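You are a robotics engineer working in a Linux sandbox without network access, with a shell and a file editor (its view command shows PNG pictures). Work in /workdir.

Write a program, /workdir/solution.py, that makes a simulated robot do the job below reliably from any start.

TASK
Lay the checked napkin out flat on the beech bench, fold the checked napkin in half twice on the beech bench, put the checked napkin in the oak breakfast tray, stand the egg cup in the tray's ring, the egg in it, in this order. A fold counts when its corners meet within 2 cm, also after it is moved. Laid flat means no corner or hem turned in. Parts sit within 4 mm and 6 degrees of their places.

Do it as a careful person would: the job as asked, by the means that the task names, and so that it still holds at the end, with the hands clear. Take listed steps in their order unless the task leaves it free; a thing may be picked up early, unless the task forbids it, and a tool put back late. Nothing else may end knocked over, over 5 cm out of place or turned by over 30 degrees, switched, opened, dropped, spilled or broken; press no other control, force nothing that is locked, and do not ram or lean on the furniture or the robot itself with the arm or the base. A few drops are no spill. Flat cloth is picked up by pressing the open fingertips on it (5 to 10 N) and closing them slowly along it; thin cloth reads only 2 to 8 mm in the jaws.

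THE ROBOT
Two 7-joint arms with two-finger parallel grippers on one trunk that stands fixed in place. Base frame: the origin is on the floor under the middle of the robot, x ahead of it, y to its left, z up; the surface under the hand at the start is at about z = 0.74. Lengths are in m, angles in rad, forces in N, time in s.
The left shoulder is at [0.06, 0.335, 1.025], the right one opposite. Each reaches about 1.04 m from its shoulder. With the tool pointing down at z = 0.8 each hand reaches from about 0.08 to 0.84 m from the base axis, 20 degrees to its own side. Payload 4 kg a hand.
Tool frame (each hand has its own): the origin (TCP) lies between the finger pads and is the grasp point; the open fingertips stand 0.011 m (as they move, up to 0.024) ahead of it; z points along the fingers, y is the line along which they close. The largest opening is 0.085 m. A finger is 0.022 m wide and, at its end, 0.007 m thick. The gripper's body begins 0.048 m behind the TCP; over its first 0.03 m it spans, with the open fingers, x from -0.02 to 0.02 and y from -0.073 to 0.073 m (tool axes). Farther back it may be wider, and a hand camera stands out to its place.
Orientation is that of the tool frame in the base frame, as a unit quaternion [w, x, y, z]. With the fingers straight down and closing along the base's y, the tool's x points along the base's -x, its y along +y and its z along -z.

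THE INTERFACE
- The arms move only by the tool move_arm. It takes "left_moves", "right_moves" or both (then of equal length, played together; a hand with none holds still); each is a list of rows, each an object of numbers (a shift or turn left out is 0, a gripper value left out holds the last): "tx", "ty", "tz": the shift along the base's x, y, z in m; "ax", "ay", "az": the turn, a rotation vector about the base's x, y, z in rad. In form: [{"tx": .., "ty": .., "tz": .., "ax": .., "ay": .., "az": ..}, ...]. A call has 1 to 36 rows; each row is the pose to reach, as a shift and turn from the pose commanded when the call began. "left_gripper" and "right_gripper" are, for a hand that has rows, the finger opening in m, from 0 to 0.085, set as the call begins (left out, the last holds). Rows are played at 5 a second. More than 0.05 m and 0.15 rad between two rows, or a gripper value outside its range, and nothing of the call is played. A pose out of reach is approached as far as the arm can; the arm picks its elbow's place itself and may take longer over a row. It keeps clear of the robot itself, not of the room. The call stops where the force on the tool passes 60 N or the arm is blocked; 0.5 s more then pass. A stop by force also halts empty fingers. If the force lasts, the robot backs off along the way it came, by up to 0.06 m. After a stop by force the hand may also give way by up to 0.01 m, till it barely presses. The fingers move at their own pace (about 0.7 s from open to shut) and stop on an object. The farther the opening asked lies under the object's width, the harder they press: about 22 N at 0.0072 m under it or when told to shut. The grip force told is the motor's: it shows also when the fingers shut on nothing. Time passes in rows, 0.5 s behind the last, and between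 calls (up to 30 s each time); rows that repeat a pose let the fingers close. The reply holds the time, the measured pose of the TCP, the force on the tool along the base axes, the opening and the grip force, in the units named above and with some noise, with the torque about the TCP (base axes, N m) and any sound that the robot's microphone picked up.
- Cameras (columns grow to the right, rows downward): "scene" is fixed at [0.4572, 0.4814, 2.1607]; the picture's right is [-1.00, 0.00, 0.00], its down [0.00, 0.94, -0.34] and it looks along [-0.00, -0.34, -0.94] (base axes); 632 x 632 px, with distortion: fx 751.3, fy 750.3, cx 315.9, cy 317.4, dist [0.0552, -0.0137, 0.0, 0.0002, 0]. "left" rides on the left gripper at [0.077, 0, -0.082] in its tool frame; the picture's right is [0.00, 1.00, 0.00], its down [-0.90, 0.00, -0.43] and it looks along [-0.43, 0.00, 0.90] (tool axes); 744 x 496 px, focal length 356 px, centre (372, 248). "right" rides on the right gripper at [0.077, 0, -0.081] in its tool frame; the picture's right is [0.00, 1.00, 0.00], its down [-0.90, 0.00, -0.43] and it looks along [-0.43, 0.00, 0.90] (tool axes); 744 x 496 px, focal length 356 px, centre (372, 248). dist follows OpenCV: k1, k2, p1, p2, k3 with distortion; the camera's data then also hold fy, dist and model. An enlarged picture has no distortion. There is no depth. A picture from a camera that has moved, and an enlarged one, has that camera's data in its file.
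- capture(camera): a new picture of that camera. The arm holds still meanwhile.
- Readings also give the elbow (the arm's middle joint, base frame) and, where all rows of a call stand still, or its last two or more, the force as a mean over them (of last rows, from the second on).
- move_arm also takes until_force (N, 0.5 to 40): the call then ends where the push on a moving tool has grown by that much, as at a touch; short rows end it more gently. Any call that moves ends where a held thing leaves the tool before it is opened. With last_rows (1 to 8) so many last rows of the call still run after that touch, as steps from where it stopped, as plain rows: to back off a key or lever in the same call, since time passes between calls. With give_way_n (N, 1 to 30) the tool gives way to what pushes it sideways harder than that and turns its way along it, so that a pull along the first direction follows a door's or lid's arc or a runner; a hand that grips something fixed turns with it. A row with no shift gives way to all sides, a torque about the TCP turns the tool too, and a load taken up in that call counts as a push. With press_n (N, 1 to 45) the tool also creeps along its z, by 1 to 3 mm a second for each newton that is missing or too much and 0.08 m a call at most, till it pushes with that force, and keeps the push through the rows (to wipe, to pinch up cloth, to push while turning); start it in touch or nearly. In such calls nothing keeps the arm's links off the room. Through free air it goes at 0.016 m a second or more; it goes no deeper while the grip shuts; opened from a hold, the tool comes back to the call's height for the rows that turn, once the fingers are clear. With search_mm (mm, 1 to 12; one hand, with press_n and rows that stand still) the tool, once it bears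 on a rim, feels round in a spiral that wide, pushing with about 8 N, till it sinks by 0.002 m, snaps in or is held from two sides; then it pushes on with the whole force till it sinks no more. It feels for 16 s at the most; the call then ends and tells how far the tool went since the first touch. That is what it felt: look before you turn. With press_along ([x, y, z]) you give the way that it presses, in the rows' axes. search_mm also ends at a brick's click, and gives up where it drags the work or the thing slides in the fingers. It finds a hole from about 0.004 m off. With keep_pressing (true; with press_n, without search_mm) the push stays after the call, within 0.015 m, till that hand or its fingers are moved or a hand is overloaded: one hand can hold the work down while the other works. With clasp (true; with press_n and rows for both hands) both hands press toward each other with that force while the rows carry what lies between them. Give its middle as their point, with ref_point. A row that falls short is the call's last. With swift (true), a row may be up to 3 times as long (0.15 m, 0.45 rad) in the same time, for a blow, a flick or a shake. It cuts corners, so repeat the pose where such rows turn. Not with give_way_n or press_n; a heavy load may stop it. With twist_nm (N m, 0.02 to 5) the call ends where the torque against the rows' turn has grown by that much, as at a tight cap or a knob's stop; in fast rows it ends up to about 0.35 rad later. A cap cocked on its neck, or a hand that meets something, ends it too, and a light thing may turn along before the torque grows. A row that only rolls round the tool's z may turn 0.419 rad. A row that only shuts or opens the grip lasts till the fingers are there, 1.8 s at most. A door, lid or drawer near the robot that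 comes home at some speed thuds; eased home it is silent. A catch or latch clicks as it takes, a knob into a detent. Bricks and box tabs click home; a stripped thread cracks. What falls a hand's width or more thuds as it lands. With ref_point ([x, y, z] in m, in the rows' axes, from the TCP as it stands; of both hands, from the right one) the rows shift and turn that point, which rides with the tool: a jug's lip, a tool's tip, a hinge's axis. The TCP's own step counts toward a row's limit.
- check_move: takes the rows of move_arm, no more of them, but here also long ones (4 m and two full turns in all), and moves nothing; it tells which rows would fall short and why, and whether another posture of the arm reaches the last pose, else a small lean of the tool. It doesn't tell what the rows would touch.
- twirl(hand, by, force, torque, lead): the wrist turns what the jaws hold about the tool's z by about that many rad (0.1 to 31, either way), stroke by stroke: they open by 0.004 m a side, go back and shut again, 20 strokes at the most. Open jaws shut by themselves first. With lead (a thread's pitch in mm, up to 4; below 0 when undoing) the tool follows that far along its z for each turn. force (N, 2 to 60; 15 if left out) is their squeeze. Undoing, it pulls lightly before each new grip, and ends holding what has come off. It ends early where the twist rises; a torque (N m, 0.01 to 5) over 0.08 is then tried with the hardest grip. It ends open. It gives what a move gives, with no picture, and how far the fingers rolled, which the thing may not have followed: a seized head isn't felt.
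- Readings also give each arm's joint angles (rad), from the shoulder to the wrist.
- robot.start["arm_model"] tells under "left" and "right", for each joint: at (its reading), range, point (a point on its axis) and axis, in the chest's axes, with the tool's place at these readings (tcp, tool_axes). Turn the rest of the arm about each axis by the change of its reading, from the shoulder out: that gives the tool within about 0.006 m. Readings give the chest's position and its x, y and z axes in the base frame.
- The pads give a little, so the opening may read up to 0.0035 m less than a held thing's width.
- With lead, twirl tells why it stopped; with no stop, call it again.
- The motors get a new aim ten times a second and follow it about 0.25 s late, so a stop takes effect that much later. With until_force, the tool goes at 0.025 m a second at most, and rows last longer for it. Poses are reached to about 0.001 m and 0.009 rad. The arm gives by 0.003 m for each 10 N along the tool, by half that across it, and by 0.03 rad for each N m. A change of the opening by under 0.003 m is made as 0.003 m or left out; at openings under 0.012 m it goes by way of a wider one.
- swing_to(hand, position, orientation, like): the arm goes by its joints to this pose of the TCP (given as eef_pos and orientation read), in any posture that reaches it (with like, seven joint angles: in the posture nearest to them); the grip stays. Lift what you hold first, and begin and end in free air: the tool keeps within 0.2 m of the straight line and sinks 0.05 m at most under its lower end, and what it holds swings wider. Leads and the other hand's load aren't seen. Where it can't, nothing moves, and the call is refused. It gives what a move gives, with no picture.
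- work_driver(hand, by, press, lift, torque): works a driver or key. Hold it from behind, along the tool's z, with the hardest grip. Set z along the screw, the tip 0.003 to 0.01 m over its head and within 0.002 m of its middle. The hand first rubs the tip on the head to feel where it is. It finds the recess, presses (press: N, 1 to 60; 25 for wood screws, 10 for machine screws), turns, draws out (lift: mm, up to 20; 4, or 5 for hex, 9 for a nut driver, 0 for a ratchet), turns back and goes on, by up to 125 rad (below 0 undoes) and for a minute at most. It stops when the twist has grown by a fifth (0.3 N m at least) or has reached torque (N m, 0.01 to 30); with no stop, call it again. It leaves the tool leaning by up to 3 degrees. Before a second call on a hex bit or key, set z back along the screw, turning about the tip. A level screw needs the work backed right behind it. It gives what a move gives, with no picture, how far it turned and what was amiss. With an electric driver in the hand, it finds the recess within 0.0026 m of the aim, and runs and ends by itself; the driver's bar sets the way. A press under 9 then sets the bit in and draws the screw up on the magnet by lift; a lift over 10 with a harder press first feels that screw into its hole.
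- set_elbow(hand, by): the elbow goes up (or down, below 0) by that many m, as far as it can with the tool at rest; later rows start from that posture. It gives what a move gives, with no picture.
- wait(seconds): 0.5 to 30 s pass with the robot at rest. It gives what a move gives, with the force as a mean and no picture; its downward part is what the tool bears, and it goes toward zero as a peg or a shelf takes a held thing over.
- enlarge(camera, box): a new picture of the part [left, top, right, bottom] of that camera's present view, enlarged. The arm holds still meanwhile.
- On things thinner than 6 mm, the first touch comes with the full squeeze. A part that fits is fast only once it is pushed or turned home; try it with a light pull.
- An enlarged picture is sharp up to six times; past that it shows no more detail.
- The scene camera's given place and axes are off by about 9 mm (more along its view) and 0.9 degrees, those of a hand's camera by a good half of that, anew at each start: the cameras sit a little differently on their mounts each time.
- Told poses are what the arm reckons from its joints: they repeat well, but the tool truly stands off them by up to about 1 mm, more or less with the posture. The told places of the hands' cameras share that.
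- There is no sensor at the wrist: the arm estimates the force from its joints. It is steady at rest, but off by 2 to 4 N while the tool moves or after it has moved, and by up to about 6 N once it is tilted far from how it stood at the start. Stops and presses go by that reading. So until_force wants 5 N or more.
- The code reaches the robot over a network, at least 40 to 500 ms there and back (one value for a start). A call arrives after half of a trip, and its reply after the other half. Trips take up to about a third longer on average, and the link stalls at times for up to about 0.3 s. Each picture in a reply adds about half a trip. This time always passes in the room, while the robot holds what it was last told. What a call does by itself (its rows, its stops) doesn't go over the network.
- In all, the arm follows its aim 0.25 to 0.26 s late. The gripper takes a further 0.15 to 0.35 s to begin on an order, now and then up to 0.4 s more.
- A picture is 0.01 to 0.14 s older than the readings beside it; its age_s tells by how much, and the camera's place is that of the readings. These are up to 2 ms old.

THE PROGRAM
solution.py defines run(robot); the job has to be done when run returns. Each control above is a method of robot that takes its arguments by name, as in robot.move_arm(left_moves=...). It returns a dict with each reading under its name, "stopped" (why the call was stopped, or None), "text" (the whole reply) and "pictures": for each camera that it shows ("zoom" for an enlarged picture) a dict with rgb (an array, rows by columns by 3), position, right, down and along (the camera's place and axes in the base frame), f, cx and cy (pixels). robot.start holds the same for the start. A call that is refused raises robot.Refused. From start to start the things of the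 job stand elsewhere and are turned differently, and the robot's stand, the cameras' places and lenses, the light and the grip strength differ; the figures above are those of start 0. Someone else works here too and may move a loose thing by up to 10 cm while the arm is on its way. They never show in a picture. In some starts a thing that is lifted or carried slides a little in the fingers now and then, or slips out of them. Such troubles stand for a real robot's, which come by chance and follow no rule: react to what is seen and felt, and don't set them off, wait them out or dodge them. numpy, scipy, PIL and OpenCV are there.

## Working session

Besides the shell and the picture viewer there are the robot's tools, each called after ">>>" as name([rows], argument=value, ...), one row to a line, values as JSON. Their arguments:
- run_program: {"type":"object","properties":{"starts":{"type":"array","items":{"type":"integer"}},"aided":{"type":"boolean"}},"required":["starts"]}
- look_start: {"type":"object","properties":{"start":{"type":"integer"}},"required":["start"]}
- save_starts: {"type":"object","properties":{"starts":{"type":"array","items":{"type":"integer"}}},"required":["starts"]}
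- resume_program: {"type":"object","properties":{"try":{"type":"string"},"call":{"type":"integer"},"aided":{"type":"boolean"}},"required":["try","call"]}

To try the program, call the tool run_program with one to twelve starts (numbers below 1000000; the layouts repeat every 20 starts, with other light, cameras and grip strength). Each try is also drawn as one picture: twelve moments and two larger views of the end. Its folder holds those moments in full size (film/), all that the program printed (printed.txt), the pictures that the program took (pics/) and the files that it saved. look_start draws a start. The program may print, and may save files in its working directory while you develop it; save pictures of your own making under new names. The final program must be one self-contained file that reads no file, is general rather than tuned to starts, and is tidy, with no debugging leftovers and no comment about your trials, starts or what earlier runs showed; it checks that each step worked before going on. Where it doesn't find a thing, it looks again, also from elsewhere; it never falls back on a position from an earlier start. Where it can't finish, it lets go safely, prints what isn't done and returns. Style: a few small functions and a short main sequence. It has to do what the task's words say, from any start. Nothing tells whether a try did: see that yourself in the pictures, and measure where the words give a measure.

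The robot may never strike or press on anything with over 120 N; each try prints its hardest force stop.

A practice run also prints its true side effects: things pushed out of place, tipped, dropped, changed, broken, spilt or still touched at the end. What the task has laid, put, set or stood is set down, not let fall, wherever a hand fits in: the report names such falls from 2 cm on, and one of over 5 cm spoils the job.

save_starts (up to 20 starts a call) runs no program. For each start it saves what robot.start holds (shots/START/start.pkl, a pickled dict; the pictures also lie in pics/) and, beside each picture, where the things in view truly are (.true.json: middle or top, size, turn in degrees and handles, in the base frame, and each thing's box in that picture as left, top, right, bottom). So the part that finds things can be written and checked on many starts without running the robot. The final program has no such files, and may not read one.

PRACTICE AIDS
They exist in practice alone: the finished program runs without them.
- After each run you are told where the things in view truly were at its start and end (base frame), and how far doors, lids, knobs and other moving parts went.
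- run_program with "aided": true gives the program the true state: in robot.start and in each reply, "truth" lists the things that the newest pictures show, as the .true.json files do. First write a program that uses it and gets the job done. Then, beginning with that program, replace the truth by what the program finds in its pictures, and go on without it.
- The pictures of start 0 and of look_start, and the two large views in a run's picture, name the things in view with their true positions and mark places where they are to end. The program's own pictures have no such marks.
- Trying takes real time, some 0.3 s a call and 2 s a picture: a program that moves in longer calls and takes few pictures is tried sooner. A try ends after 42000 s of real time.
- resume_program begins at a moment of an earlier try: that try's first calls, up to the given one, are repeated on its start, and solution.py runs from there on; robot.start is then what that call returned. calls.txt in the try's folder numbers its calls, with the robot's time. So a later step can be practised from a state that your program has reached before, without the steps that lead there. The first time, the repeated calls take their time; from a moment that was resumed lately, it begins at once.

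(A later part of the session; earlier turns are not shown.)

```bash
cd /workdir; ls; ls dev; wc -l dev/*.py; cat dev/p1_vision.py
```

```text
__pycache__
dev
pics
runs
shots
solution.py
start0
act1.py
cal.py
crop.py
e1.py
e10.py
e11.py
e2.py
e3.py
e4.py
e5.py
e6.py
e7.py
e8.py
e9.py
ids.py
kin.py
ld.py
lib0.py
lib1.py
lock
log.py
m.py
mock.py
p1_vision.py
p2_arms.py
p3_napkin.py
sv.py
t1.py
tops.py
vis.py
x1.py
x2.py
x3.py
x4.py
x5.py
    33 dev/act1.py
    41 dev/cal.py
    10 dev/crop.py
    32 dev/e1.py
    65 dev/e10.py
    30 dev/e11.py
    22 dev/e2.py
    41 dev/e3.py
    40 dev/e4.py
   102 dev/e5.py
    61 dev/e6.py
    54 dev/e7.py
    41 dev/e8.py
    60 dev/e9.py
     3 dev/ids.py
    34 dev/kin.py
    12 dev/ld.py
    60 dev/lib0.py
    82 dev/lib1.py
    81 dev/log.py
    10 dev/m.py
    66 dev/mock.py
   323 dev/p1_vision.py
   152 dev/p2_arms.py
   325 dev/p3_napkin.py
    22 dev/sv.py
    34 dev/t1.py
    11 dev/tops.py
    76 dev/vis.py
    47 dev/x1.py
    51 dev/x2.py
    35 dev/x3.py
    44 dev/x4.py
    29 dev/x5.py
  2129 total
"""Spread and fold the napkin, lay it in the tray, then set the egg cup in its ring and the egg in the cup."""
from collections import namedtuple

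import cv2
import numpy as np
from scipy import ndimage
from scipy.optimize import least_squares
from scipy.spatial.transform import Rotation

HANDS = ('left', 'right')
SIDE = {'left': 1, 'right': -1}
BENCH = 0.74                    # height of the bench top
NAPKIN = 0.374                  # side of the napkin as it lies
CHECK = 0.03                    # period of its stripes
HEM = 0.01                      # width of the stripe along each hem
TRAY = np.array([0.32, 0.244, 0.762])      # length and width inside the rim, and the rim's height
RIM = 0.008                     # thickness of the tray's rim
BOARD = np.array([0.11, 0.2, 0.75])
OPEN = 0.085                    # widest opening of the jaws
TIP = 0.024                     # how far the shut fingertips stand ahead of the TCP


# ---------------------------------------------------------------- geometry

def unit(angle):
    return np.array([np.cos(angle), np.sin(angle)])


def bearing(v):
    return np.arctan2(v[1], v[0])


def wrap(angle, mid=0.0, period=2 * np.pi):
    return mid + (angle - mid + period / 2) % period - period / 2


def norm(v):
    return np.linalg.norm(v, axis=-1)


def along(v):
    return v / norm(v)[..., None]


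def left_of(v):
    return v[..., ::-1] * [-1, 1]


def lifted(xy, z):
    xy = np.asarray(xy, float)
    return np.concatenate([xy, np.broadcast_to(z, xy.shape[:-1])[..., None]], -1)


# ---------------------------------------------------------------- pictures

def axes(pic):
    return np.array([pic['right'], pic['down'], pic['along']])


def project(pic, points):
    q = (points - pic['position']) @ axes(pic).T
    return q[..., :2] / np.maximum(q[..., 2:], 1e-3) * pic['f'] + [pic['cx'], pic['cy']]


def pixels(image, px):
    return ndimage.map_coordinates(image, [px[..., 1] - 0.5, px[..., 0] - 0.5], order=1, mode='nearest')


def remounted(pic, fix):
    """The picture with its camera shifted by fix[:3] and turned by fix[3:], in the camera's own axes."""
    right, down, ahead = Rotation.from_rotvec(fix[3:] @ axes(pic)).apply(axes(pic))
    return dict(pic, position=pic['position'] + fix[:3] @ axes(pic), right=right, down=down, along=ahead)


def mount_error(pic, to_base):
    """How a hand camera truly sits, from the edges of the open finger pads in its picture."""
    edges = [((0.0111, 0.0438, -0.022), (0.0111, 0.0438, 0.008), (0, 1, 0)),
             ((-0.0111, 0.0425, -0.019), (-0.0111, 0.0425, 0.007), (-1, 0, 0)),
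             ((-0.007, 0.0425, 0.011), (0.007, 0.0425, 0.011), (0, 0, 1))]
    model = np.array([np.linspace((a, n), (b, n), 14) * [1, s, 1] for s in (1, -1) for a, b, n in edges])
    points = to_base(model[:, :, 0].reshape(-1, 3))
    px = project(pic, points)
    normal = along(left_of(np.gradient(px.reshape(6, -1, 2), axis=1).reshape(-1, 2)))
    brighter = project(pic, to_base((model[:, :, 0] + 0.001 * model[:, :, 1]).reshape(-1, 3))) - px
    normal *= np.sign(np.sum(normal * brighter, 1))[:, None]
    grey = pic['rgb'].astype(np.float32).mean(-1)
    shifts = np.mgrid[-12:12.1:0.75, -12:12.1:0.75, -24:25:2].reshape(3, -1).T / 1000
    q, n = project(pic, points[::2] - (shifts @ axes(pic))[:, None]), 2.5 * normal[::2]
    soft = cv2.GaussianBlur(np.log(grey + 4), (0, 0), 1.5)
    fix = np.r_[shifts[np.argmax(np.tanh(3 * (pixels(soft, q + n) - pixels(soft, q - n))).mean(1))], 0, 0, 0]
    grey, n = cv2.GaussianBlur(grey, (0, 0), 0.7), normal[:, None]
    for reach in (4, 2.5):
        q = project(remounted(pic, fix), points)[:, None] + np.arange(-reach, reach, 0.1)[:, None] * n
        found = q[np.arange(len(q)), np.argmax(pixels(grey, q + n) - pixels(grey, q - n), 1)]
        fix = least_squares(lambda f: np.r_[np.sum((project(remounted(pic, f), points) - found) * normal, 1), f[3:] / 0.004],
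                            fix, loss='soft_l1', f_scale=0.5, x_scale=1e-3).x
    return fix


def past_fingers(pic, to_base):
    """Mask of the pixels that the open fingers leave free."""
    free = np.ones(pic['rgb'].shape[:2], np.uint8)
    sections = [(0.0125, 0.0125, 0.0415, 0.052), (-0.005, 0.013, 0.0415, 0.059), (-0.04, 0.02, 0.0415, 0.078)]
    for side in (1, -1):
        box = np.array([(s * x, side * y, z) for z, x, *ys in sections for y in ys for s in (1, -1)])
        cv2.fillConvexPoly(free, cv2.convexHull(project(pic, to_base(box)).astype(np.int32)), 0)
    free[int(project(pic, to_base(np.array([0.0, 0, -0.018])))[1]):] = 0
    return free


class Top:
    """A picture redrawn as seen from straight above, on the plane at height z: rows run along x, columns along y."""

    def __init__(self, pic, centre, half, z=BENCH + 0.002, res=0.001):
        self.res, self.origin = res, np.asarray(centre[:2]) - half
        n = int(2 * half / res)
        px = project(pic, lifted(self.xy(np.mgrid[:n, :n].transpose(1, 2, 0)), z)).astype(np.float32) - 0.5
        self.seen = cv2.remap(pic['free'], px, None, cv2.INTER_NEAREST) > 0
        self.seen[[0, -1]] = self.seen[:, [0, -1]] = False
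        self.rgb = cv2.remap(np.ascontiguousarray(pic['rgb']), px, None, cv2.INTER_LINEAR, borderMode=cv2.BORDER_REPLICATE)
        self.log = np.log(cv2.GaussianBlur(self.rgb.astype(np.float32), (0, 0), 0.8) + 4)
        r, g, b = self.log.transpose(2, 0, 1)
        self.red, self.tan, self.light = r - g, g - b, (r + g + b) / 3

    def xy(self, ij):
        return self.origin + np.asarray(ij) * self.res

    def at(self, image, xy):
        ij = (xy - self.origin) / self.res
        return ndimage.map_coordinates(image.astype(np.float32), [ij[..., 0], ij[..., 1]], order=1, mode='nearest')


def blur(image, sigma):
    return cv2.GaussianBlur(image.astype(np.float32), (0, 0), sigma)


def disc(radius):
    return cv2.getStructuringElement(cv2.MORPH_ELLIPSE, (2 * max(1, round(radius)) + 1,) * 2)


def grow(mask, radius):
    return cv2.dilate(mask.astype(np.uint8), disc(radius)) > 0


def shrink(mask, radius):
    return cv2.erode(mask.astype(np.uint8), disc(radius)) > 0


def biggest(mask, weight):
    labels, n = ndimage.label(mask)
    return labels == 1 + np.argmax(ndimage.sum(weight, labels, range(1, n + 1))) if n else mask


# ---------------------------------------------------------------- seeing the napkin

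Corner = namedtuple('Corner', 'xy back ahead index match')    # back and ahead: its two sides, going anticlockwise
Hem = namedtuple('Hem', 'ends ways sense clean')              # a stretch from a corner on, its ways run anticlockwise


def napkin_mask(top):
    mm = 0.001 / top.res
    lit = top.seen & (top.light > 3.2)
    if not lit.any():
        return None
    redder = top.red - top.tan
    checks = lit & (redder > max(0.5, np.percentile(redder[lit], 20) + 0.6)) & (top.red > 0.55)
    checks = grow(shrink(checks, 1.5 * mm), 1.5 * mm)
    near = biggest(grow(checks, 24 * mm), checks)
    checks &= near
    if checks.sum() < 600 * mm * mm:
        return None
    core = shrink(grow(checks, 24 * mm), 25 * mm)
    cloth = np.median(top.tan[core])
    around = grow(near, 15 * mm) & ~near & top.seen & (top.tan > cloth + 0.12)
    wood = np.median(top.tan[around]) if around.any() else cloth + 0.3
    sure = near & top.seen & (blur(top.tan, 1.5 * mm) < cloth + 0.25 * (wood - cloth)) | core
    sure = biggest(grow(shrink(sure, 2 * mm), 2 * mm), checks)
    rim = grow(sure, 8 * mm) & ~grow(sure, 3 * mm) & top.seen
    wood = (blur(np.minimum(top.tan, wood) * rim, 8 * mm) + 0.01 * wood) / (blur(rim, 8 * mm) + 0.01)
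    mask = grow(sure, 6 * mm) & top.seen & (top.tan < (cloth + wood) / 2) | shrink(sure, 2 * mm)
    mask &= grow(shrink(mask, 2 * mm), 3 * mm)
    return ndimage.binary_fill_holes(biggest(mask, checks))


def outline(top, mask):
    """The mask's border, anticlockwise, one point a millimetre."""
    c = max(cv2.findContours(mask.astype(np.uint8), cv2.RETR_EXTERNAL, cv2.CHAIN_APPROX_NONE)[0], key=len)[:, 0, ::-1]
    c = ndimage.gaussian_filter1d(top.xy(c), 1.5, axis=0, mode='wrap')
    if np.sum(left_of(c) * np.roll(c, -1, 0)) < 0:
        c = c[::-1]
    c = c - 0.5 * top.res * left_of(along(np.roll(c, -2, 0) - np.roll(c, 2, 0) + 1e-9))
    c = np.vstack([c, c[:1]])
    s = np.r_[0, np.cumsum(norm(np.diff(c, axis=0)))]
    return np.stack([np.interp(np.arange(0, s[-1], 0.001), s, k) for k in c.T], 1)


def stripes(depth):
    """The pattern at a depth from a hem: 1 in the hem's own colour, -1 in the other."""
    return np.clip(2 * np.sin((HEM - depth) * 2 * np.pi / CHECK), -1, 1)


def standard(v):
    v = v - v.mean(-1, keepdims=True)
    return v / (norm(v)[..., None] + 1e-6)


class Cloth:
    """The napkin in one picture: its outline, its corners and its stripes."""

    def __init__(self, top, mask):
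        self.top, self.mask, self.dye = top, mask, np.exp(-top.red)
        self.edge = outline(top, mask)
        self.centre = (self.edge.min(0) + self.edge.max(0)) / 2
        self.whole = top.seen[grow(mask, 3)].mean() > 0.999
        self.area = mask.sum() * top.res ** 2
        n = len(self.edge)
        back, ahead = along(np.roll(self.edge, 30, 0) - self.edge), along(np.roll(self.edge, -30, 0) - self.edge)
        bend = np.where(np.sum(left_of(ahead) * back, 1) > 0, np.sum(back * ahead, 1), -1)
        tips = [i for i in range(n) if bend[i] > -0.65 and bend[i] == bend[np.arange(i - 25, i + 26) % n].max()]
        in_sight = shrink(top.seen, 10)
        self.tips = [self.corner_at(i) for i in tips if top.at(in_sight, self.piece(i - 30, i + 30)).all()]
        self.way = along(ndimage.gaussian_filter1d(self.edge, 12, axis=0, order=1, mode='wrap'))
        depth = np.arange(0.002, 0.033, 0.001)
        band = top.at(self.dye, self.edge[:, None] + depth[:, None] * left_of(self.way)[:, None])
        self.hemlike = standard(ndimage.uniform_filter1d(band, 30, axis=0, mode='wrap')) @ standard(stripes(depth))

    def piece(self, i, j):
        return self.edge[np.arange(i, j) % len(self.edge)]

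    def corner_at(self, i):
        """A tip of the outline, and how well its stripes match those at a true corner."""
        sides = self.piece(i - 42, i - 6)[::-1], self.piece(i + 7, i + 43)
        back, ahead = (along(np.polyfit(np.arange(36), s, 1)[0]) for s in sides)
        lengths = np.linalg.lstsq(np.stack([back, -ahead], 1), sides[1].mean(0) - sides[0].mean(0), rcond=None)[0]
        xy = sides[0].mean(0) + lengths[0] * back
        u, v = np.mgrid[0.003:0.048:0.0015, 0.003:0.048:0.0015].reshape(2, -1)
        grid = xy + u[:, None] * back + v[:, None] * ahead
        if norm(xy - self.edge[i]) > 0.012:
            return Corner(self.edge[i], back, ahead, i, 0.0)
        dye = standard(self.top.at(self.dye, grid))
        return Corner(xy, back, ahead, i, np.sqrt(2) * min(abs(dye @ standard(stripes(d))) for d in (u, v)))

    def promise(self, tip):
        """How likely a tip is a free corner: true to the pattern, crisp and far out."""
        offsets = [(self.piece(tip.index + i, tip.index + i + 35) - tip.xy) @ left_of(side) for i, side in ((-35, tip.back), (0, tip.ahead))]
        return tip.match - min(0.5, 250 * np.sqrt(np.mean(np.square(offsets)))) + 12 * norm(tip.xy - self.edge.mean(0))

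    def hem_match(self, a, b):
        """How well the stripes along the outline from corner a to corner b match a hem, at the worst place."""
        match = self.hemlike[np.arange(a.index + 30, a.index + (b.index - a.index) % len(self.edge) - 30) % len(self.edge)]
        return max(match.min(), -match.max()) if len(match) > 70 else 0.0

    def hems(self):
        """The long stretches of hem that run straight from a tip."""
        found = []
        for tip in self.tips:
            for sense, side in ((1, tip.ahead), (-1, tip.back)):
                i = (tip.index + sense * np.arange(40, 345)) % len(self.edge)
                match = self.hemlike[i] * np.sign(self.hemlike[i[0]])
                n = np.argmin(np.r_[(match > 0.3) & (sense * self.way[i] @ side > 0.8), False])
                if n < 190 or match[:n].mean() < 0.62:
                    continue
                ways = self.way[i[0]], self.way[i[n - 15]]
                end = self.edge[i[n - 1]] + 0.015 * sense * ways[1]
                mate = self.tip_near(end, 0.03) if n > 280 else None
                found.append(Hem((tip.xy, mate.xy if mate else end), ways, sense, tip.match + (mate.match if mate else 0)))
        return found

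    def four_tips(self):
        """The tips at the corners of the outline's rectangle, anticlockwise from the near left one; else None."""
        box = cv2.boxPoints(cv2.minAreaRect(self.edge.astype(np.float32)))
        box = sorted(box, key=lambda xy: wrap(bearing(xy - box.mean(0)), 1.5 * np.pi))
        tips = [self.tip_near(xy, 0.05) for xy in box]
        return tips if all(tips) else None

    def tip_near(self, xy, reach):
        return min((t for t in self.tips if norm(t.xy - xy) < reach), key=lambda t: norm(t.xy - xy), default=None)

    def stripe_phase(self, xy, direction, inward):
        """Distance along direction from xy to the nearest middle of a red stripe, taken in a band inward of xy."""
        s = np.arange(-0.04, 0.0401, 0.001)
        band = xy + s[:, None, None] * direction + np.arange(-0.008, 0.0221, 0.001)[:, None] * inward
        weight = np.exp(-0.5 * (s / 0.015) ** 2)[:, None] * self.top.at(shrink(self.mask & self.top.seen, 2), band)
        k = np.broadcast_to(2 * np.pi / CHECK * s[:, None], weight.shape)
        rows = np.concatenate([np.stack([np.cos(k), np.sin(k)], -1), np.broadcast_to(np.eye(k.shape[1]), k.shape + k.shape[1:])], -1)
        root = np.sqrt(weight).ravel()
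        c = np.linalg.lstsq(rows.reshape(root.size, -1) * root[:, None], -self.top.at(self.dye, band).ravel() * root, rcond=None)[0]
        return bearing(c) * CHECK / (2 * np.pi)


def see_napkin(pic, centre, half, res=0.001):
    top = Top(pic, centre, half, res=res)
    mask = napkin_mask(top)
    return None if mask is None else Cloth(top, mask)


# ---------------------------------------------------------------- seeing the tray and the board

Frame = namedtuple('Frame', 'xy turn match')


def rectangle(size, frame):
    ex = unit(frame.turn)
    return frame.xy + np.array([(1, 1), (-1, 1), (-1, -1), (1, -1)]) * size[:2] / 2 @ np.array([ex, left_of(ex)])


def find_rectangle(pic, size, centre, half, step):
    """Where the light steps up (or down, below 0) going out over all four sides of a rectangle of this size."""
    best = Frame(np.asarray(centre, float), 0.0, 0.0)
    for res, turns in ((0.003, np.arange(-0.7, 0.71, 0.035)), (0.001, np.arange(-0.035, 0.036, 0.007))):
        top = Top(pic, best.xy, half, size[2], res)
        light = np.where(top.seen, top.light, np.nan)
        a, b, n = round(size[0] / 2 / res), round(size[1] / 2 / res), len(light)
        found = []
        for turn in best.turn + turns:
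            warp = cv2.getRotationMatrix2D((n / 2, n / 2), -np.degrees(turn), 1)
            gx, gy = np.tanh(np.nan_to_num(np.gradient(cv2.warpAffine(light, warp, (n, n), borderValue=np.nan))) / step)
            gx, gy = ndimage.uniform_filter1d(gx, 2 * b, 1), ndimage.uniform_filter1d(gy, 2 * a, 0)
            score = (gx[2 * a:, b:-b] - gx[:-2 * a, b:-b] + gy[a:-a, 2 * b:] - gy[a:-a, :-2 * b]) / 4
            i, j = (np.unravel_index(np.argmax(score), score.shape) + np.array([a, b]) - n / 2) * res
            found.append(Frame(top.xy(n / 2) + i * unit(turn) + j * left_of(unit(turn)), turn, float(score.max())))
        best, half = max(found, key=lambda f: f.match), max(size[:2]) / 2 + 0.02
    return best
```

```bash
cd /workdir; cat dev/p2_arms.py; cat dev/log.py
```

```text
# ---------------------------------------------------------------- moving the arms

class Trouble(Exception):
    """A step did not go as planned."""


def pose(xy, height, heading=0.0, lean=(0, 0)):
    """Place of the shut fingertips over the bench, bearing of the camera's side, and the fingers' lean to x and y."""
    return np.array([xy[0], xy[1], BENCH + height, heading, *lean], float)


def raised(p, by):
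    return p + [0, 0, by, 0, 0, 0]


def moved(p, by):
    return p + [by[0], by[1], 0, 0, 0, 0]


def attitude(p):
    return Rotation.from_rotvec([p[5], -p[4], 0]) * Rotation.from_euler('xz', [np.pi, p[3]])


def behind(p, distance):
    return p[:3] - distance * attitude(p).apply([0, 0, 1])


def shoulder(hand):
    return np.array([0.06, SIDE[hand] * 0.335, 1.025])


def reaches(hand, p):
    return 0.235 < norm(behind(p, TIP + 0.31) - shoulder(hand)) < 0.71


def leaned(hand, p, way=None):
    """The pose, with the fingers leaning (only along way, if given) as far as the arm's reach needs."""
    way = along(p[:2] - shoulder(hand)[:2]) if way is None else way
    tries = (p + [0, 0, 0, 0, *(sign * lean * way)] for lean in np.arange(0, 1.1, 0.02) for sign in (1, -1))
    return next((q for q in tries if reaches(hand, q)), p)


def easy(hand, xy, heading, period=2 * np.pi):
    """The heading, as the wrist takes it with the least twist."""
    return wrap(heading, bearing(xy - shoulder(hand)[:2]) - 0.3 * SIDE[hand], period)


def above(xy, height):
    """A pose from which the hand's camera looks down on xy; it keeps back from the wall shelf."""
    x = min(xy[0] - 0.065, 0.5)
    return pose((x, xy[1]), height, 0, (0.25 + (xy[0] - 0.065 - x) / (height + 0.15), 0))


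def parked(hand):
    return pose((0.42, SIDE[hand] * 0.48), 0.28)


class Arms:
    """Both arms and their cameras, worked by poses."""

    def __init__(self, robot):
        self.robot, self.reply = robot, robot.start
        self.aim = {h: self.pose(h) for h in HANDS}
        self.grip = {h: OPEN for h in HANDS}
        self.mount = {h: mount_error(robot.start['pictures'][h], self.to_base(h)) for h in HANDS}
        for hand in HANDS:
            if self.reply[hand + '_joint angles'][2] > 0:
                self.swing(hand, parked(hand))

    def attitude(self, hand):
        return Rotation.from_quat(np.roll(self.reply[hand + '_orientation'], -1))

    def to_base(self, hand):
        return lambda points: self.attitude(hand).apply(points) + self.reply[hand + '_eef_pos']

    def pose(self, hand):
        down = self.attitude(hand).apply([0, 0, 1])
        p = np.r_[self.to_base(hand)([0, 0, TIP]), 0, np.arccos(np.clip(-down[2], -1, 1)) * unit(bearing(down))]
        forearm = bearing(behind(p, TIP + 0.31) - self.reply[hand + '_elbow'])
        heading = -(attitude(p).inv() * self.attitude(hand)).as_rotvec()[2]
        p[3] = wrap(heading, forearm - SIDE[hand] * self.reply[hand + '_joint angles'][6])
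        return p

    def opening(self, hand):
        return self.reply[hand + '_opening']

    def holds(self, hand):
        return self.grip[hand] == 0 and self.opening(hand) > 0.0007

    def row(self, hand, p):
        shift = behind(p, TIP) - behind(self.aim[hand], TIP)
        turn = (attitude(p) * attitude(self.aim[hand]).inv()).as_rotvec()
        return dict(zip(('tx', 'ty', 'tz', 'ax', 'ay', 'az'), np.r_[shift, turn].tolist()))

    def play(self, paths, grip=None, **mode):
        if grip is not None:
            self.grip.update({h: float(grip) for h in paths})
            mode.update({h + '_gripper': float(grip) for h in paths})
        for i in range(0, len(next(iter(paths.values()))), 36):
            self.reply = self.robot.move_arm(**{h + '_moves': [self.row(h, p) for p in path[i:i + 36]]
                                                for h, path in paths.items()}, **mode)
            self.aim.update({h: raised(self.pose(h), -0.0003 * mode.get('press_n', 0)) for h in paths})
            if 'until_force' in mode:
                return
            if self.reply['stopped']:
                raise Trouble(self.reply['stopped'])
            for hand, path in paths.items():
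                goal = path[:i + 36][-1]
                if 'press_n' not in mode and norm(self.aim[hand][:3] - goal[:3]) > 0.012 + 0.25 * (goal[2] - BENCH):
                    raise Trouble('a hand fell short of its place')

    def go(self, goals, grip=None, step=0.045, rest=0, **mode):
        """Move each hand named in goals in straight lines through its poses."""
        ways = {h: np.array([self.aim[h]] + [leaned(h, p) for p in np.atleast_2d(g)]) for h, g in goals.items()}
        legs = np.diff(list(ways.values()), axis=1)
        turning = abs(legs[..., 3]) + norm(legs[..., 4:])
        rows = np.maximum((norm(legs[..., :3]) + TIP * norm(legs[..., 4:])) / step, turning / 0.145).max(0)
        marks = np.r_[0, np.cumsum(np.maximum(1, np.ceil(rows)))]
        times = np.arange(1, marks[-1] + 1 + rest)
        self.play({h: np.stack([np.interp(times, marks, k) for k in way.T], 1) for h, way in ways.items()}, grip, **mode)

    def still(self, hands, rows=1, grip=None, **mode):
        self.play({h: [self.aim[h]] * rows for h in hands}, grip, **mode)

    def lift(self, hands, by, grip=None, step=0.025):
        self.go({h: raised(self.aim[h], by) for h in hands}, grip, step)

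    def travel(self, goals, grip=OPEN):
        """Go through free air: rise first, and come down only at the end."""
        def route(start, goal):
            level = max(min(start[2], goal[2]), BENCH + 0.1)
            return [raised(start, max(0, level - start[2])), raised(goal, max(0, level - goal[2])), goal]
        self.go({h: route(self.aim[h], p) for h, p in goals.items()}, grip, rest=1)

    def swing(self, hand, p):
        """Go to a pose by the joints, into the usual posture."""
        like = [-0.15, 0.3, -0.5, 1.55, 0.15, 1.33, -SIDE[hand] * p[3] - 0.3]
        self.reply = self.robot.swing_to(hand=hand, position=behind(p, TIP).tolist(), like=list(map(float, like)),
                                         orientation=np.roll(attitude(p).as_quat(), 1).tolist())
        self.aim[hand] = self.pose(hand)

    def look(self, hand):
        pic = remounted(self.robot.capture(camera=hand)['pictures'][hand], self.mount[hand])
        return dict(pic, free=past_fingers(pic, self.to_base(hand)))

    def look_at(self, xy, height, hand=None):
        """A picture of a place on the bench, with the other hand out of the way."""
        hand = hand or ('left' if xy[1] > 0.02 else 'right')
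        self.travel({h: above(xy, height) if h == hand else parked(h) for h in HANDS})
        return self.look(hand)


# ================= DEV
import time, json, pickle, traceback
class Logged:
    def __init__(s, robot, limit=400):
        s.r = robot; s.start = robot.start; s.Refused = robot.Refused; s.n = 0; s.t0 = time.time(); s.log = open('log.txt', 'w'); s.limit = limit
        s.truth = {t['name'] + ('' if 'centre' in t else ' top'): t for t in robot.start.get('truth') or []}; s.t = robot.start['time_s']; s.tb = s.t
    def __getattr__(s, name):
        def call(**k):
            if s.t - s.tb > s.limit: raise SystemError('time limit')
            r = getattr(s.r, name)(**k); s.n += 1; s.t = r.get('time_s') or s.t
            extra = [l for l in r['text'].split('\n') if not l.startswith(('left_', 'right_', 'chest', 'time_s', 'left joints', 'right joints', 'stopped in'))]
            fr = [f.name for f in traceback.extract_stack()[:-1] if f.filename.endswith('solution.py') and f.name not in ('play', 'run', 'wrapped')]
            args = {a: (len(v) if isinstance(v, list) and a.endswith('moves') else v) for a, v in k.items()}
            s.log.write(f"[{s.n}] {'>'.join(fr[-3:])} t={s.t} real={time.time()-s.t0:.0f} {args} {(r.get('stopped') or '')[:90]} " + ' | '.join(f"{h[0]} {r[h+'_eef_pos']} F{r[h+'_contact_force']} o{r[h+'_opening']} g{r[h+'_grip_force']} q7 {r[h+'_joint angles'][6]}" for h in HANDS if h+'_eef_pos' in r) + str(extra if 'left_eef_pos' in r and extra else '') + '\n')
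            if 'left_eef_pos' in r and (extra or r.get('stopped')): print(f'  [{s.n}]', fr[-3:], r.get('stopped'), extra)
            for t in r.get('truth') or []:
                key = t['name'] + ('' if 'centre' in t else ' top'); old = s.truth.get(key); s.truth[key] = t
                if t['name'] == 'checked napkin': s.log.write(f"      NAPKIN {(np.array(t['own_corners'])*1000).round().astype(int).tolist()} {t['lies_open']} {t['top_z']}\n")
                elif old and 'centre' in t and norm(np.subtract(old['centre'], t['centre'])) > 0.003: print(f'  [{s.n}] MOVED', key, old['centre'], t['centre'], t.get('tilt'))
            s.log.flush()
            return r
        return call
    def nap(s, tag=''):
        t = s.truth.get('checked napkin')
        if not t: print(f'[{s.n}] t={s.t}', tag); return
        K = np.array(t['own_corners']); D = norm(K[:, None] - K)
        sides = (norm(K - np.roll(K, 1, 0)) * 1000).round().astype(int).tolist()
        print(f'[{s.n}] t={s.t}', tag, (K * 1000).round().astype(int).tolist(), 'sides', sides, f'max {D.max()*1000:.0f}', t['lies_open'], t['top_z'])

def traced(name, after=None):
    f = globals()[name]
    def wrapped(*a, **k):
        if not after: print('  >', name)
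        out = f(*a, **k)
        if after: after(out)
        return out
    globals()[name] = wrapped

def describe(c):
    tips = c.four_tips(); s = f'seen {c.area/NAPKIN**2:.2f}'
    if tips:
        xy = np.array([t.xy for t in tips]); s += f' {[round(float(t.match)*100) for t in tips]} {(norm(xy-np.roll(xy,-1,0))*1000).round().astype(int).tolist()} {[round(100*float(c.hem_match(a,b))) for a,b in zip(tips,tips[1:]+tips[:1])]}'
    t = R.truth.get('checked napkin')
    if t: k = K(); s += f" | true {t['lies_open']} {(norm(k - np.roll(k, 1, 0)) * 1000).round().astype(int).tolist()} top {t['top_z']}"
    print(f'[{R.n}] t={R.t:.0f}', s.replace(', ', ' '))

def begin(robot, limit=400):
    global R, START
    import os
    R = Logged(robot, limit); START = int(os.getcwd().split('start')[-1]) if 'start' in os.getcwd() else 0
    traced('survey', describe)
    for n in ('open_out', 'hang_flat', 'smooth', 'fetch', 'set_down', 'fold_once', 'fold_again'): traced(n)
    return R

def slot():
    import os
    for k in range(200):
        try: os.mkdir(f'/workdir/dev/lock/{k}'); return k
        except FileExistsError: pass

def resumed(robot, tray, board, limit=400):
    begin(robot, limit)
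    r = R.wait(seconds=0.5)
    R.start = dict(r, pictures={h: R.capture(camera=h)['pictures'][h] for h in HANDS})
    site = Site.__new__(Site); it = iter([Frame(np.array(f[:2]), f[2], 1) for f in (tray, board)])
    globals()['locate'], keep = (lambda *a: next(it)), locate
    arms = Arms(R); site.__init__(arms); globals()['locate'] = keep
    return arms, site

def K():
    if "checked napkin" not in R.truth: R.truth["checked napkin"] = dict(own_corners=np.zeros((4, 3)), lies_open=0, top_z=0)
    return np.array(R.truth['checked napkin']['own_corners'])

def rel(tag, arms=None):
    k = K(); m = k.mean(0)
    print(f'[{R.n}]', tag, (m * 1000).round().astype(int).tolist(), str(((k - m) * 1000).round().astype(int).tolist()).replace(', ', ' '), f'max {norm(k[:, None] - k).max()*1000:.0f}', R.truth['checked napkin']['lies_open'], R.truth['checked napkin']['top_z'], [arms.opening(h) for h in HANDS] if arms else '')

def zoom(hands=HANDS):
    for h in hands: R.enlarge(camera=h, box=[252, 190, 492, 380])
```

```bash
cd /workdir; cat dev/p3_napkin.py
```

```text
# ---------------------------------------------------------------- the bench

def locate(arms, name, size, step, guess, hand):
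    """Find the tray or the board, looking from other places where the first picture doesn't show it well."""
    seen = Frame(np.array(guess), 0.0, 0.0)
    for shift in ((0, 0), None, (0, 0.2), (0, -0.2), (0.2, 0), (0, 0.45), (0, -0.45)):
        xy = seen.xy if shift is None else np.add(guess, shift)
        seen = find_rectangle(arms.look_at(xy, 0.44, hand), size, xy, 0.42, step)
        if seen.match > 0.6:
            return seen
    raise Trouble(f'the {name} is not in sight')


class Site:
    """The tray, the board, and the free place between them where the napkin is spread."""

    def __init__(self, arms):
        self.tray = locate(arms, 'tray', TRAY, 0.07, (0.45, 0.36), 'left')
        self.board = locate(arms, 'egg board', BOARD, -0.05, (0.42, -0.26), 'right')
        tray, board = rectangle(TRAY, self.tray), rectangle(BOARD, self.board)
        self.y = (tray[:, 1].min() - RIM + board[:, 1].max()) / 2
        self.near = max(0.32, tray[:, 0].min() - 0.01)
        self.middle = np.array([self.near + NAPKIN / 2, self.y])
        self.past_board = board[:, 0].max()

    def room(self, xy):
        """The least distance from a point to the tray and the board."""
        return min(-cv2.pointPolygonTest(rectangle(size, frame).astype(np.float32), tuple(map(float, xy)), True)
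                   for size, frame in ((TRAY + 2 * RIM, self.tray), (BOARD, self.board)))

    def napkin_place(self):
        return self.tray.xy + 0.038 * unit(self.tray.turn)


# ---------------------------------------------------------------- handling cloth

# Ways of laying down what two hands hold: distance still to go, height, and lean of the fingers along the way.
TRIANGLE = [(0.34, 0.356, 0), (0.32, 0.296, 0), (0.05, 0.036, 0), (0, 0.012, 0)]
CURTAIN = np.array([(0.43, 0.39, -0.75), (0.425, 0.36, -0.75), (0.35, 0.315, -0.6), (0.09, 0.065, -0.1), (0.02, 0.016, 0), (0, 0.005, 0)])
HALVES = [(0.27, 0.206, 0), (0.27, 0.176, 0), (0.18, 0.141, -0.1), (0.085, 0.086, -0.2), (0.005, 0.016, -0.4), (0, 0.006, -0.4)]


def survey(arms, site, guess, height=0.46):
    """The whole napkin, in one picture if it can be had."""
    cloth = None
    for xy in (guess, None, site.middle, site.middle + (0.15, -0.35), site.tray.xy):
        if xy is None and cloth is None:
            continue
        pic = arms.look_at(cloth.centre if xy is None else xy, height)
        wide = see_napkin(pic, site.middle, 0.7, 0.003)
        cloth = wide and see_napkin(pic, wide.centre, 0.36)
        if cloth and (cloth.whole or xy is None):
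            return cloth
        height = 0.48
    if cloth is None:
        raise Trouble('the napkin is not in sight')
    return cloth


def spot(hand, xy, heading, period=2 * np.pi):
    """A pose just over the cloth, with both fingertips equally high."""
    heading = easy(hand, xy, heading, period)
    return leaned(hand, pose(xy, 0.004, heading), unit(heading))


def can_pinch(site, hand, p):
    tips = p[:2] + np.outer([-0.027, 0.027], left_of(unit(p[3])))
    return reaches(hand, p) and norm(p[4:]) < 0.5 and min(map(site.room, tips)) > 0.018


def close_look(arms, spots):
    """Bring the open hands over their spots; gives the napkin as each of them sees it from there."""
    arms.travel({h: raised(spots[h], 0.11) if h in spots else arms.aim[h] for h in HANDS})
    views = {h: see_napkin(arms.look(h), p[:2], 0.13) for h, p in spots.items()}
    if not all(views.values()):
        raise Trouble('the napkin is not where it was')
    return views


def pinch(arms, spots, opening, toward=None):
    """Press the open fingertips on the cloth, shut them slowly and lift a little.

    With `toward` (a direction for each hand), the finger on that side stays where it is and the other comes to it.
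    """
    arms.travel({h: raised(p, 0.03) for h, p in spots.items()}, opening)
    arms.go(spots)
    arms.still(spots, 4, press_n=9)
    for share in (2 / 3, 1 / 3, 0):
        arms.play({h: [moved(arms.aim[h], s * opening * toward[h]) for s in (1 / 12, 1 / 6)] if toward else [arms.aim[h]] for h in spots},
                  share * opening, press_n=9)
    arms.lift(spots, 0.03, 0.0, 0.015)
    if not all(map(arms.holds, spots)):
        raise Trouble('a pinch took no cloth')


def drape(arms, end, way, path, span=None):
    """Lift what both hands hold, turn it across `way`, and lay it down so that the held edge comes to `end`."""
    start = dict(arms.aim)
    line, middle = start['left'][:2] - start['right'][:2], (start['left'][:2] + start['right'][:2]) / 2
    turn = wrap(bearing(way) + np.pi / 2 - bearing(line), 0, np.pi)
    top = end - path[0][0] * way
    steps = [(middle + s * (top - middle), 0.03 + s ** 0.5 * (path[0][1] - 0.03), s * path[0][2], s) for s in (0.1, 0.4, 0.7)]
    steps += [(end - ahead * way, height, lean, 1) for ahead, height, lean in path]

    def poses(hand):
        for xy, height, lean, share in steps:
            out = SIDE[hand] * unit(bearing(line) + share * turn)
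            half = (norm(line) + share * ((span or norm(line)) - norm(line))) / 2
            yield pose(xy + half * out, height, start[hand][3] + share * turn, lean * way - max(0, 0.3 - 3 * half) * out)
    arms.go({h: list(poses(h))[:4] for h in HANDS}, step=0.04, rest=3)
    if not all(map(arms.holds, HANDS)):
        raise Trouble('the napkin slipped')
    arms.go({h: list(poses(h))[4:] for h in HANDS}, step=0.03)
    release(arms, HANDS)


def release(arms, hands):
    arms.still(hands, 1, 0.04)
    arms.lift(hands, 0.05)


def set_down(arms, site):
    """Bring whatever the hands still hold of the napkin down to the free place, and let go."""
    holding = [h for h in HANDS if arms.holds(h)]
    idle = [h for h in HANDS if h not in holding]
    if idle:
        arms.lift(idle, 0.05, OPEN)
        arms.travel({h: parked(h) for h in idle})
    if holding and max(arms.aim[h][2] for h in holding) < BENCH + 0.045:
        arms.go({h: pose(arms.aim[h], 0.012, arms.aim[h][3], arms.aim[h][4:]) for h in holding})
    elif holding:
        shift = site.middle - np.mean([arms.aim[h][:2] for h in holding], 0)
        arms.go({h: [raised(arms.aim[h], 0.06), pose(arms.aim[h][:2] + shift, arms.aim[h][2] - BENCH + 0.06, arms.aim[h][3]),
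                     pose(arms.aim[h][:2] + shift + (0.1, 0), 0.03, arms.aim[h][3])] for h in holding})
    if holding:
        release(arms, holding)


# ---------------------------------------------------------------- spreading the napkin

def corner_spot(tip):
    inward = along(tip.back + tip.ahead)
    return spot('right', tip.xy + 0.037 * inward, bearing(inward), np.pi), bearing(-inward)


def open_out(arms, site, cloth):
    """Hang the napkin by a corner, draw it out on the bench, take it near its tail too, and lay it out as a triangle."""
    tips = [t for t in cloth.tips if can_pinch(site, 'right', corner_spot(t)[0])]
    if not tips:
        return fetch(arms, site, cloth)
    p, outward = corner_spot(max(tips, key=lambda t: cloth.promise(t) - 6 * norm(t.xy - (site.near, site.y))))
    arms.travel({'left': parked('left'), 'right': raised(p, 0.11)})
    pinch(arms, {'right': p}, 0.045)
    heading = min((-np.pi / 2, np.pi / 2), key=lambda a: abs(wrap(a + np.pi / 2 - p[3] + outward)))
    x, y = site.past_board + 0.145, min(site.y + 0.115, 0.1)
    arms.go({'right': [raised(p, 0.16), pose((x, y), 0.5, heading, (0.4, 0.45))]}, rest=2)
    arms.go({'right': [pose((x, y - 0.06), 0.43, heading, (0.3, 0.35)), pose((x + 0.02, y - 0.5), 0.06, heading)]}, step=0.04)
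    pinch(arms, {'left': tail_spot(arms, (x - 0.03, y - 0.08))}, 0.05)
    span = norm(arms.aim['left'][:2] - arms.aim['right'][:2]) - 0.005
    drape(arms, np.array([site.near + 0.355, site.y - 0.115]), unit(0), TRIANGLE, span)


def tail_spot(arms, near):
    """A spot on the far edge of the drawn-out napkin, a hand's width from its tail."""
    arms.travel({'left': above(near, 0.32)})
    view = see_napkin(arms.look('left'), near, 0.25)
    if view is None or not arms.holds('right'):
        raise Trouble('the napkin slipped')
    i = np.argmax(norm(view.edge - arms.aim['right'][:2])) - 105
    edge = view.piece(i - 20, i + 21)
    way = along(edge[-1] - edge[0])
    return spot('left', edge.mean(0) + 0.003 * left_of(way), bearing(way), np.pi)


def fetch(arms, site, cloth):
    """Draw the napkin by its body to the free place, where its corners can be had."""
    inside = cloth.top.xy(np.argwhere(shrink(cloth.mask, 15))[::200])
    options = [(h, spot(h, xy, 0, np.pi)) for h in HANDS for xy in inside]
    options = [(h, p) for h, p in options if can_pinch(site, h, p)]
    if not options:
        raise Trouble('the napkin is out of reach')
    hand, p = max(options, key=lambda o: site.room(o[1][:2]) - 2 * norm(o[1][:2] - cloth.centre) - norm(o[1][4:]))
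    arms.travel({h: raised(p, 0.11) if h == hand else parked(h) for h in HANDS})
    arms.go({hand: p}, 0.06, until_force=8)
    pinch(arms, {hand: arms.aim[hand]}, 0.06)
    arms.lift([hand], 0.25, step=0.045)
    set_down(arms, site)


ALONG = False


def hem_spots(hem):
    """For each hand a spot near one end of the hem, where its jaws shut across the hem."""
    ends = sorted(zip(hem.ends, hem.ways, (hem.sense, -hem.sense)), key=lambda end: -end[0][1])
    if ALONG:
        return {h: spot(h, xy + 0.034 * sense * way + 0.016 * left_of(way), bearing(left_of(way)), np.pi) for h, (xy, way, sense) in zip(HANDS, ends)}
    return {h: spot(h, xy + 0.02 * sense * way + 0.024 * left_of(way), bearing(sense * way)) for h, (xy, way, sense) in zip(HANDS, ends)}


def best_hem(site, cloth):
    def merit(hem):
        line = hem.ends[1] - hem.ends[0]
        return hem.clean + 10 * min(norm(line), 0.36) + 3 * abs(line[1])
    hems = [hem for hem in cloth.hems() if all(can_pinch(site, h, p) for h, p in hem_spots(hem).items())]
    return max(hems, key=merit, default=None)


def hang_flat(arms, site, hem):
    """Lift the napkin by a hem and lay it down like a curtain, the same face up."""
    spots, line = hem_spots(hem), hem.ends[1] - hem.ends[0]
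    span = norm(spots['left'][:2] - spots['right'][:2]) - 0.003
    if ALONG:
        across = along(spots['left'][:2] - spots['right'][:2])
        pinch(arms, spots, 0.04, {h: -SIDE[h] * across for h in HANDS})
        span -= 0.037
    else:
        pinch(arms, spots, 0.04)
    way = np.sign(hem.sense * line[1])
    end = site.middle + (way * (NAPKIN / 2 - 0.015), np.sign(line[1]) * min(0, norm(line) - NAPKIN) / 2)
    drape(arms, end, np.array([way, 0]), CURTAIN * [1, 1, way < 0], span)


def smoothing_strokes(site, cloth):
    """For a napkin that lies nearly flat: strokes that draw its two worst corners out to where they belong."""
    tips = cloth.four_tips()
    if not tips or cloth.area < 0.9 * NAPKIN ** 2:
        return None
    a, b, c, d = max((tips, tips[2:] + tips[:2]), key=lambda t: t[2].match + t[3].match + 20 * norm(t[2].xy - t[3].xy))
    if min(c.match, d.match) < 0.62 or norm(c.xy - d.xy) < 0.97 * NAPKIN:
        return None
    way = along(d.xy - c.xy)
    strokes = {}
    for hand, (tip, mate, inward) in zip(HANDS, sorted([(a, d, -way), (b, c, way)], key=lambda t: -t[0].xy[1])):
        start = tip.xy + 0.014 * (inward - left_of(way))
        end = mate.xy + (NAPKIN - 0.009) * left_of(way) + 0.01 * inward
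        strokes[hand] = [spot(hand, xy, bearing(way), np.pi) for xy in (start, end)]
        if norm(end - start) > 0.06 or min(site.room(start), site.room(end)) < 0.014:
            return None
    return strokes


def smooth(arms, strokes):
    arms.travel({h: raised(s[0], 0.03) for h, s in strokes.items()}, 0.0)
    arms.go({h: s[0] for h, s in strokes.items()})
    arms.still(strokes, 3, press_n=4)
    arms.go({h: arms.aim[h] + np.r_[(s[1] - s[0])[:2], 0, 0, 0, 0] for h, s in strokes.items()}, step=0.01, press_n=4)
    arms.lift(strokes, 0.05)


def lies_flat(cloth):
    tips = cloth.four_tips()
    if not tips or min(t.match for t in tips) < 0.55:
        return False
    xy = np.array([t.xy for t in tips])
    return (abs(norm(xy - np.roll(xy, 1, 0)) / NAPKIN - 1).max() < 0.03 and abs(norm(xy[0] - xy[2]) - norm(xy[1] - xy[3])) < 0.014
            and min(cloth.hem_match(a, b) for a, b in zip(tips, tips[1:] + tips[:1])) > 0.3)


def spread(arms, site, guess):
    """Work on the napkin until it lies flat."""
    strokes_left = 2
    for _ in range(14):
        cloth = survey(arms, site, guess)
        if lies_flat(cloth):
            return cloth
        strokes, hem, guess = strokes_left and smoothing_strokes(site, cloth), best_hem(site, cloth), site.middle
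        strokes_left = strokes_left - 1 if strokes else 2
        try:
            if strokes:
                smooth(arms, strokes)
            elif hem:
                hang_flat(arms, site, hem)
            else:
                open_out(arms, site, cloth)
        except Trouble as trouble:
            print('spreading:', trouble)
            set_down(arms, site)
    raise Trouble('the napkin would not lie flat')


# ---------------------------------------------------------------- folding the napkin

GATHER = 0.039


def middle_spots(arms, cloth, edges, inset):
    """Spots at two opposite edges, on the line between the stripes that halves them; the jaws shut along the edges."""
    plans = {}
    for hand, (a, b) in edges.items():
        way = along(b.xy - a.xy)
        middle = (a.xy + b.xy) / 2 + inset * left_of(way)
        red = cloth.stripe_phase(middle, way, left_of(way))
        plans[hand] = middle, way, red
    side = np.sign(plans['left'][2] - plans['right'][2])
    spots = {h: spot(h, middle, bearing(-left_of(way))) for h, (middle, way, _) in plans.items()}
    apart = max(0, 0.3 - 1.5 * norm(spots['left'][:2] - spots['right'][:2]))
    spots = {h: p - [0, 0, 0, 0, *(apart * unit(p[3]))] for h, p in spots.items()}
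    for hand, view in close_look(arms, spots).items():
        middle, way, red = plans[hand]
        red += view.stripe_phase(middle + red * way, way, left_of(way))
        middle = middle + (red - SIDE[hand] * side * CHECK / 4) * way
        edge = view.edge[norm(view.edge - middle) < inset + 0.012]
        if not len(edge):
            raise Trouble('an edge is not where it was')
        spots[hand][:2] = middle + (inset + np.median((edge - middle) @ left_of(way))) * left_of(way)
    return spots


def fold_once(arms, site, cloth):
    near_left, near_right, far_right, far_left = cloth.four_tips()
    pinch(arms, middle_spots(arms, cloth, {'left': (far_left, near_left), 'right': (near_right, far_right)}, 0.016), GATHER)
    end = np.array([site.napkin_place()[0] + NAPKIN / 4, site.y])
    drape(arms, end, unit(0), HALVES)
    return survey(arms, site, end - (NAPKIN / 4, 0), 0.28)


def fold_again(arms, site, cloth):
    near_left, near_right, far_right, far_left = cloth.four_tips()
    pinch(arms, middle_spots(arms, cloth, {'left': (far_right, far_left), 'right': (near_left, near_right)}, 0.016), GATHER)
    end = np.array([site.napkin_place()[0], min(site.y + 0.16, 0.24)])
    drape(arms, end, unit(np.pi / 2), HALVES)
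    return survey(arms, site, end - (0, NAPKIN / 4), 0.22)
```

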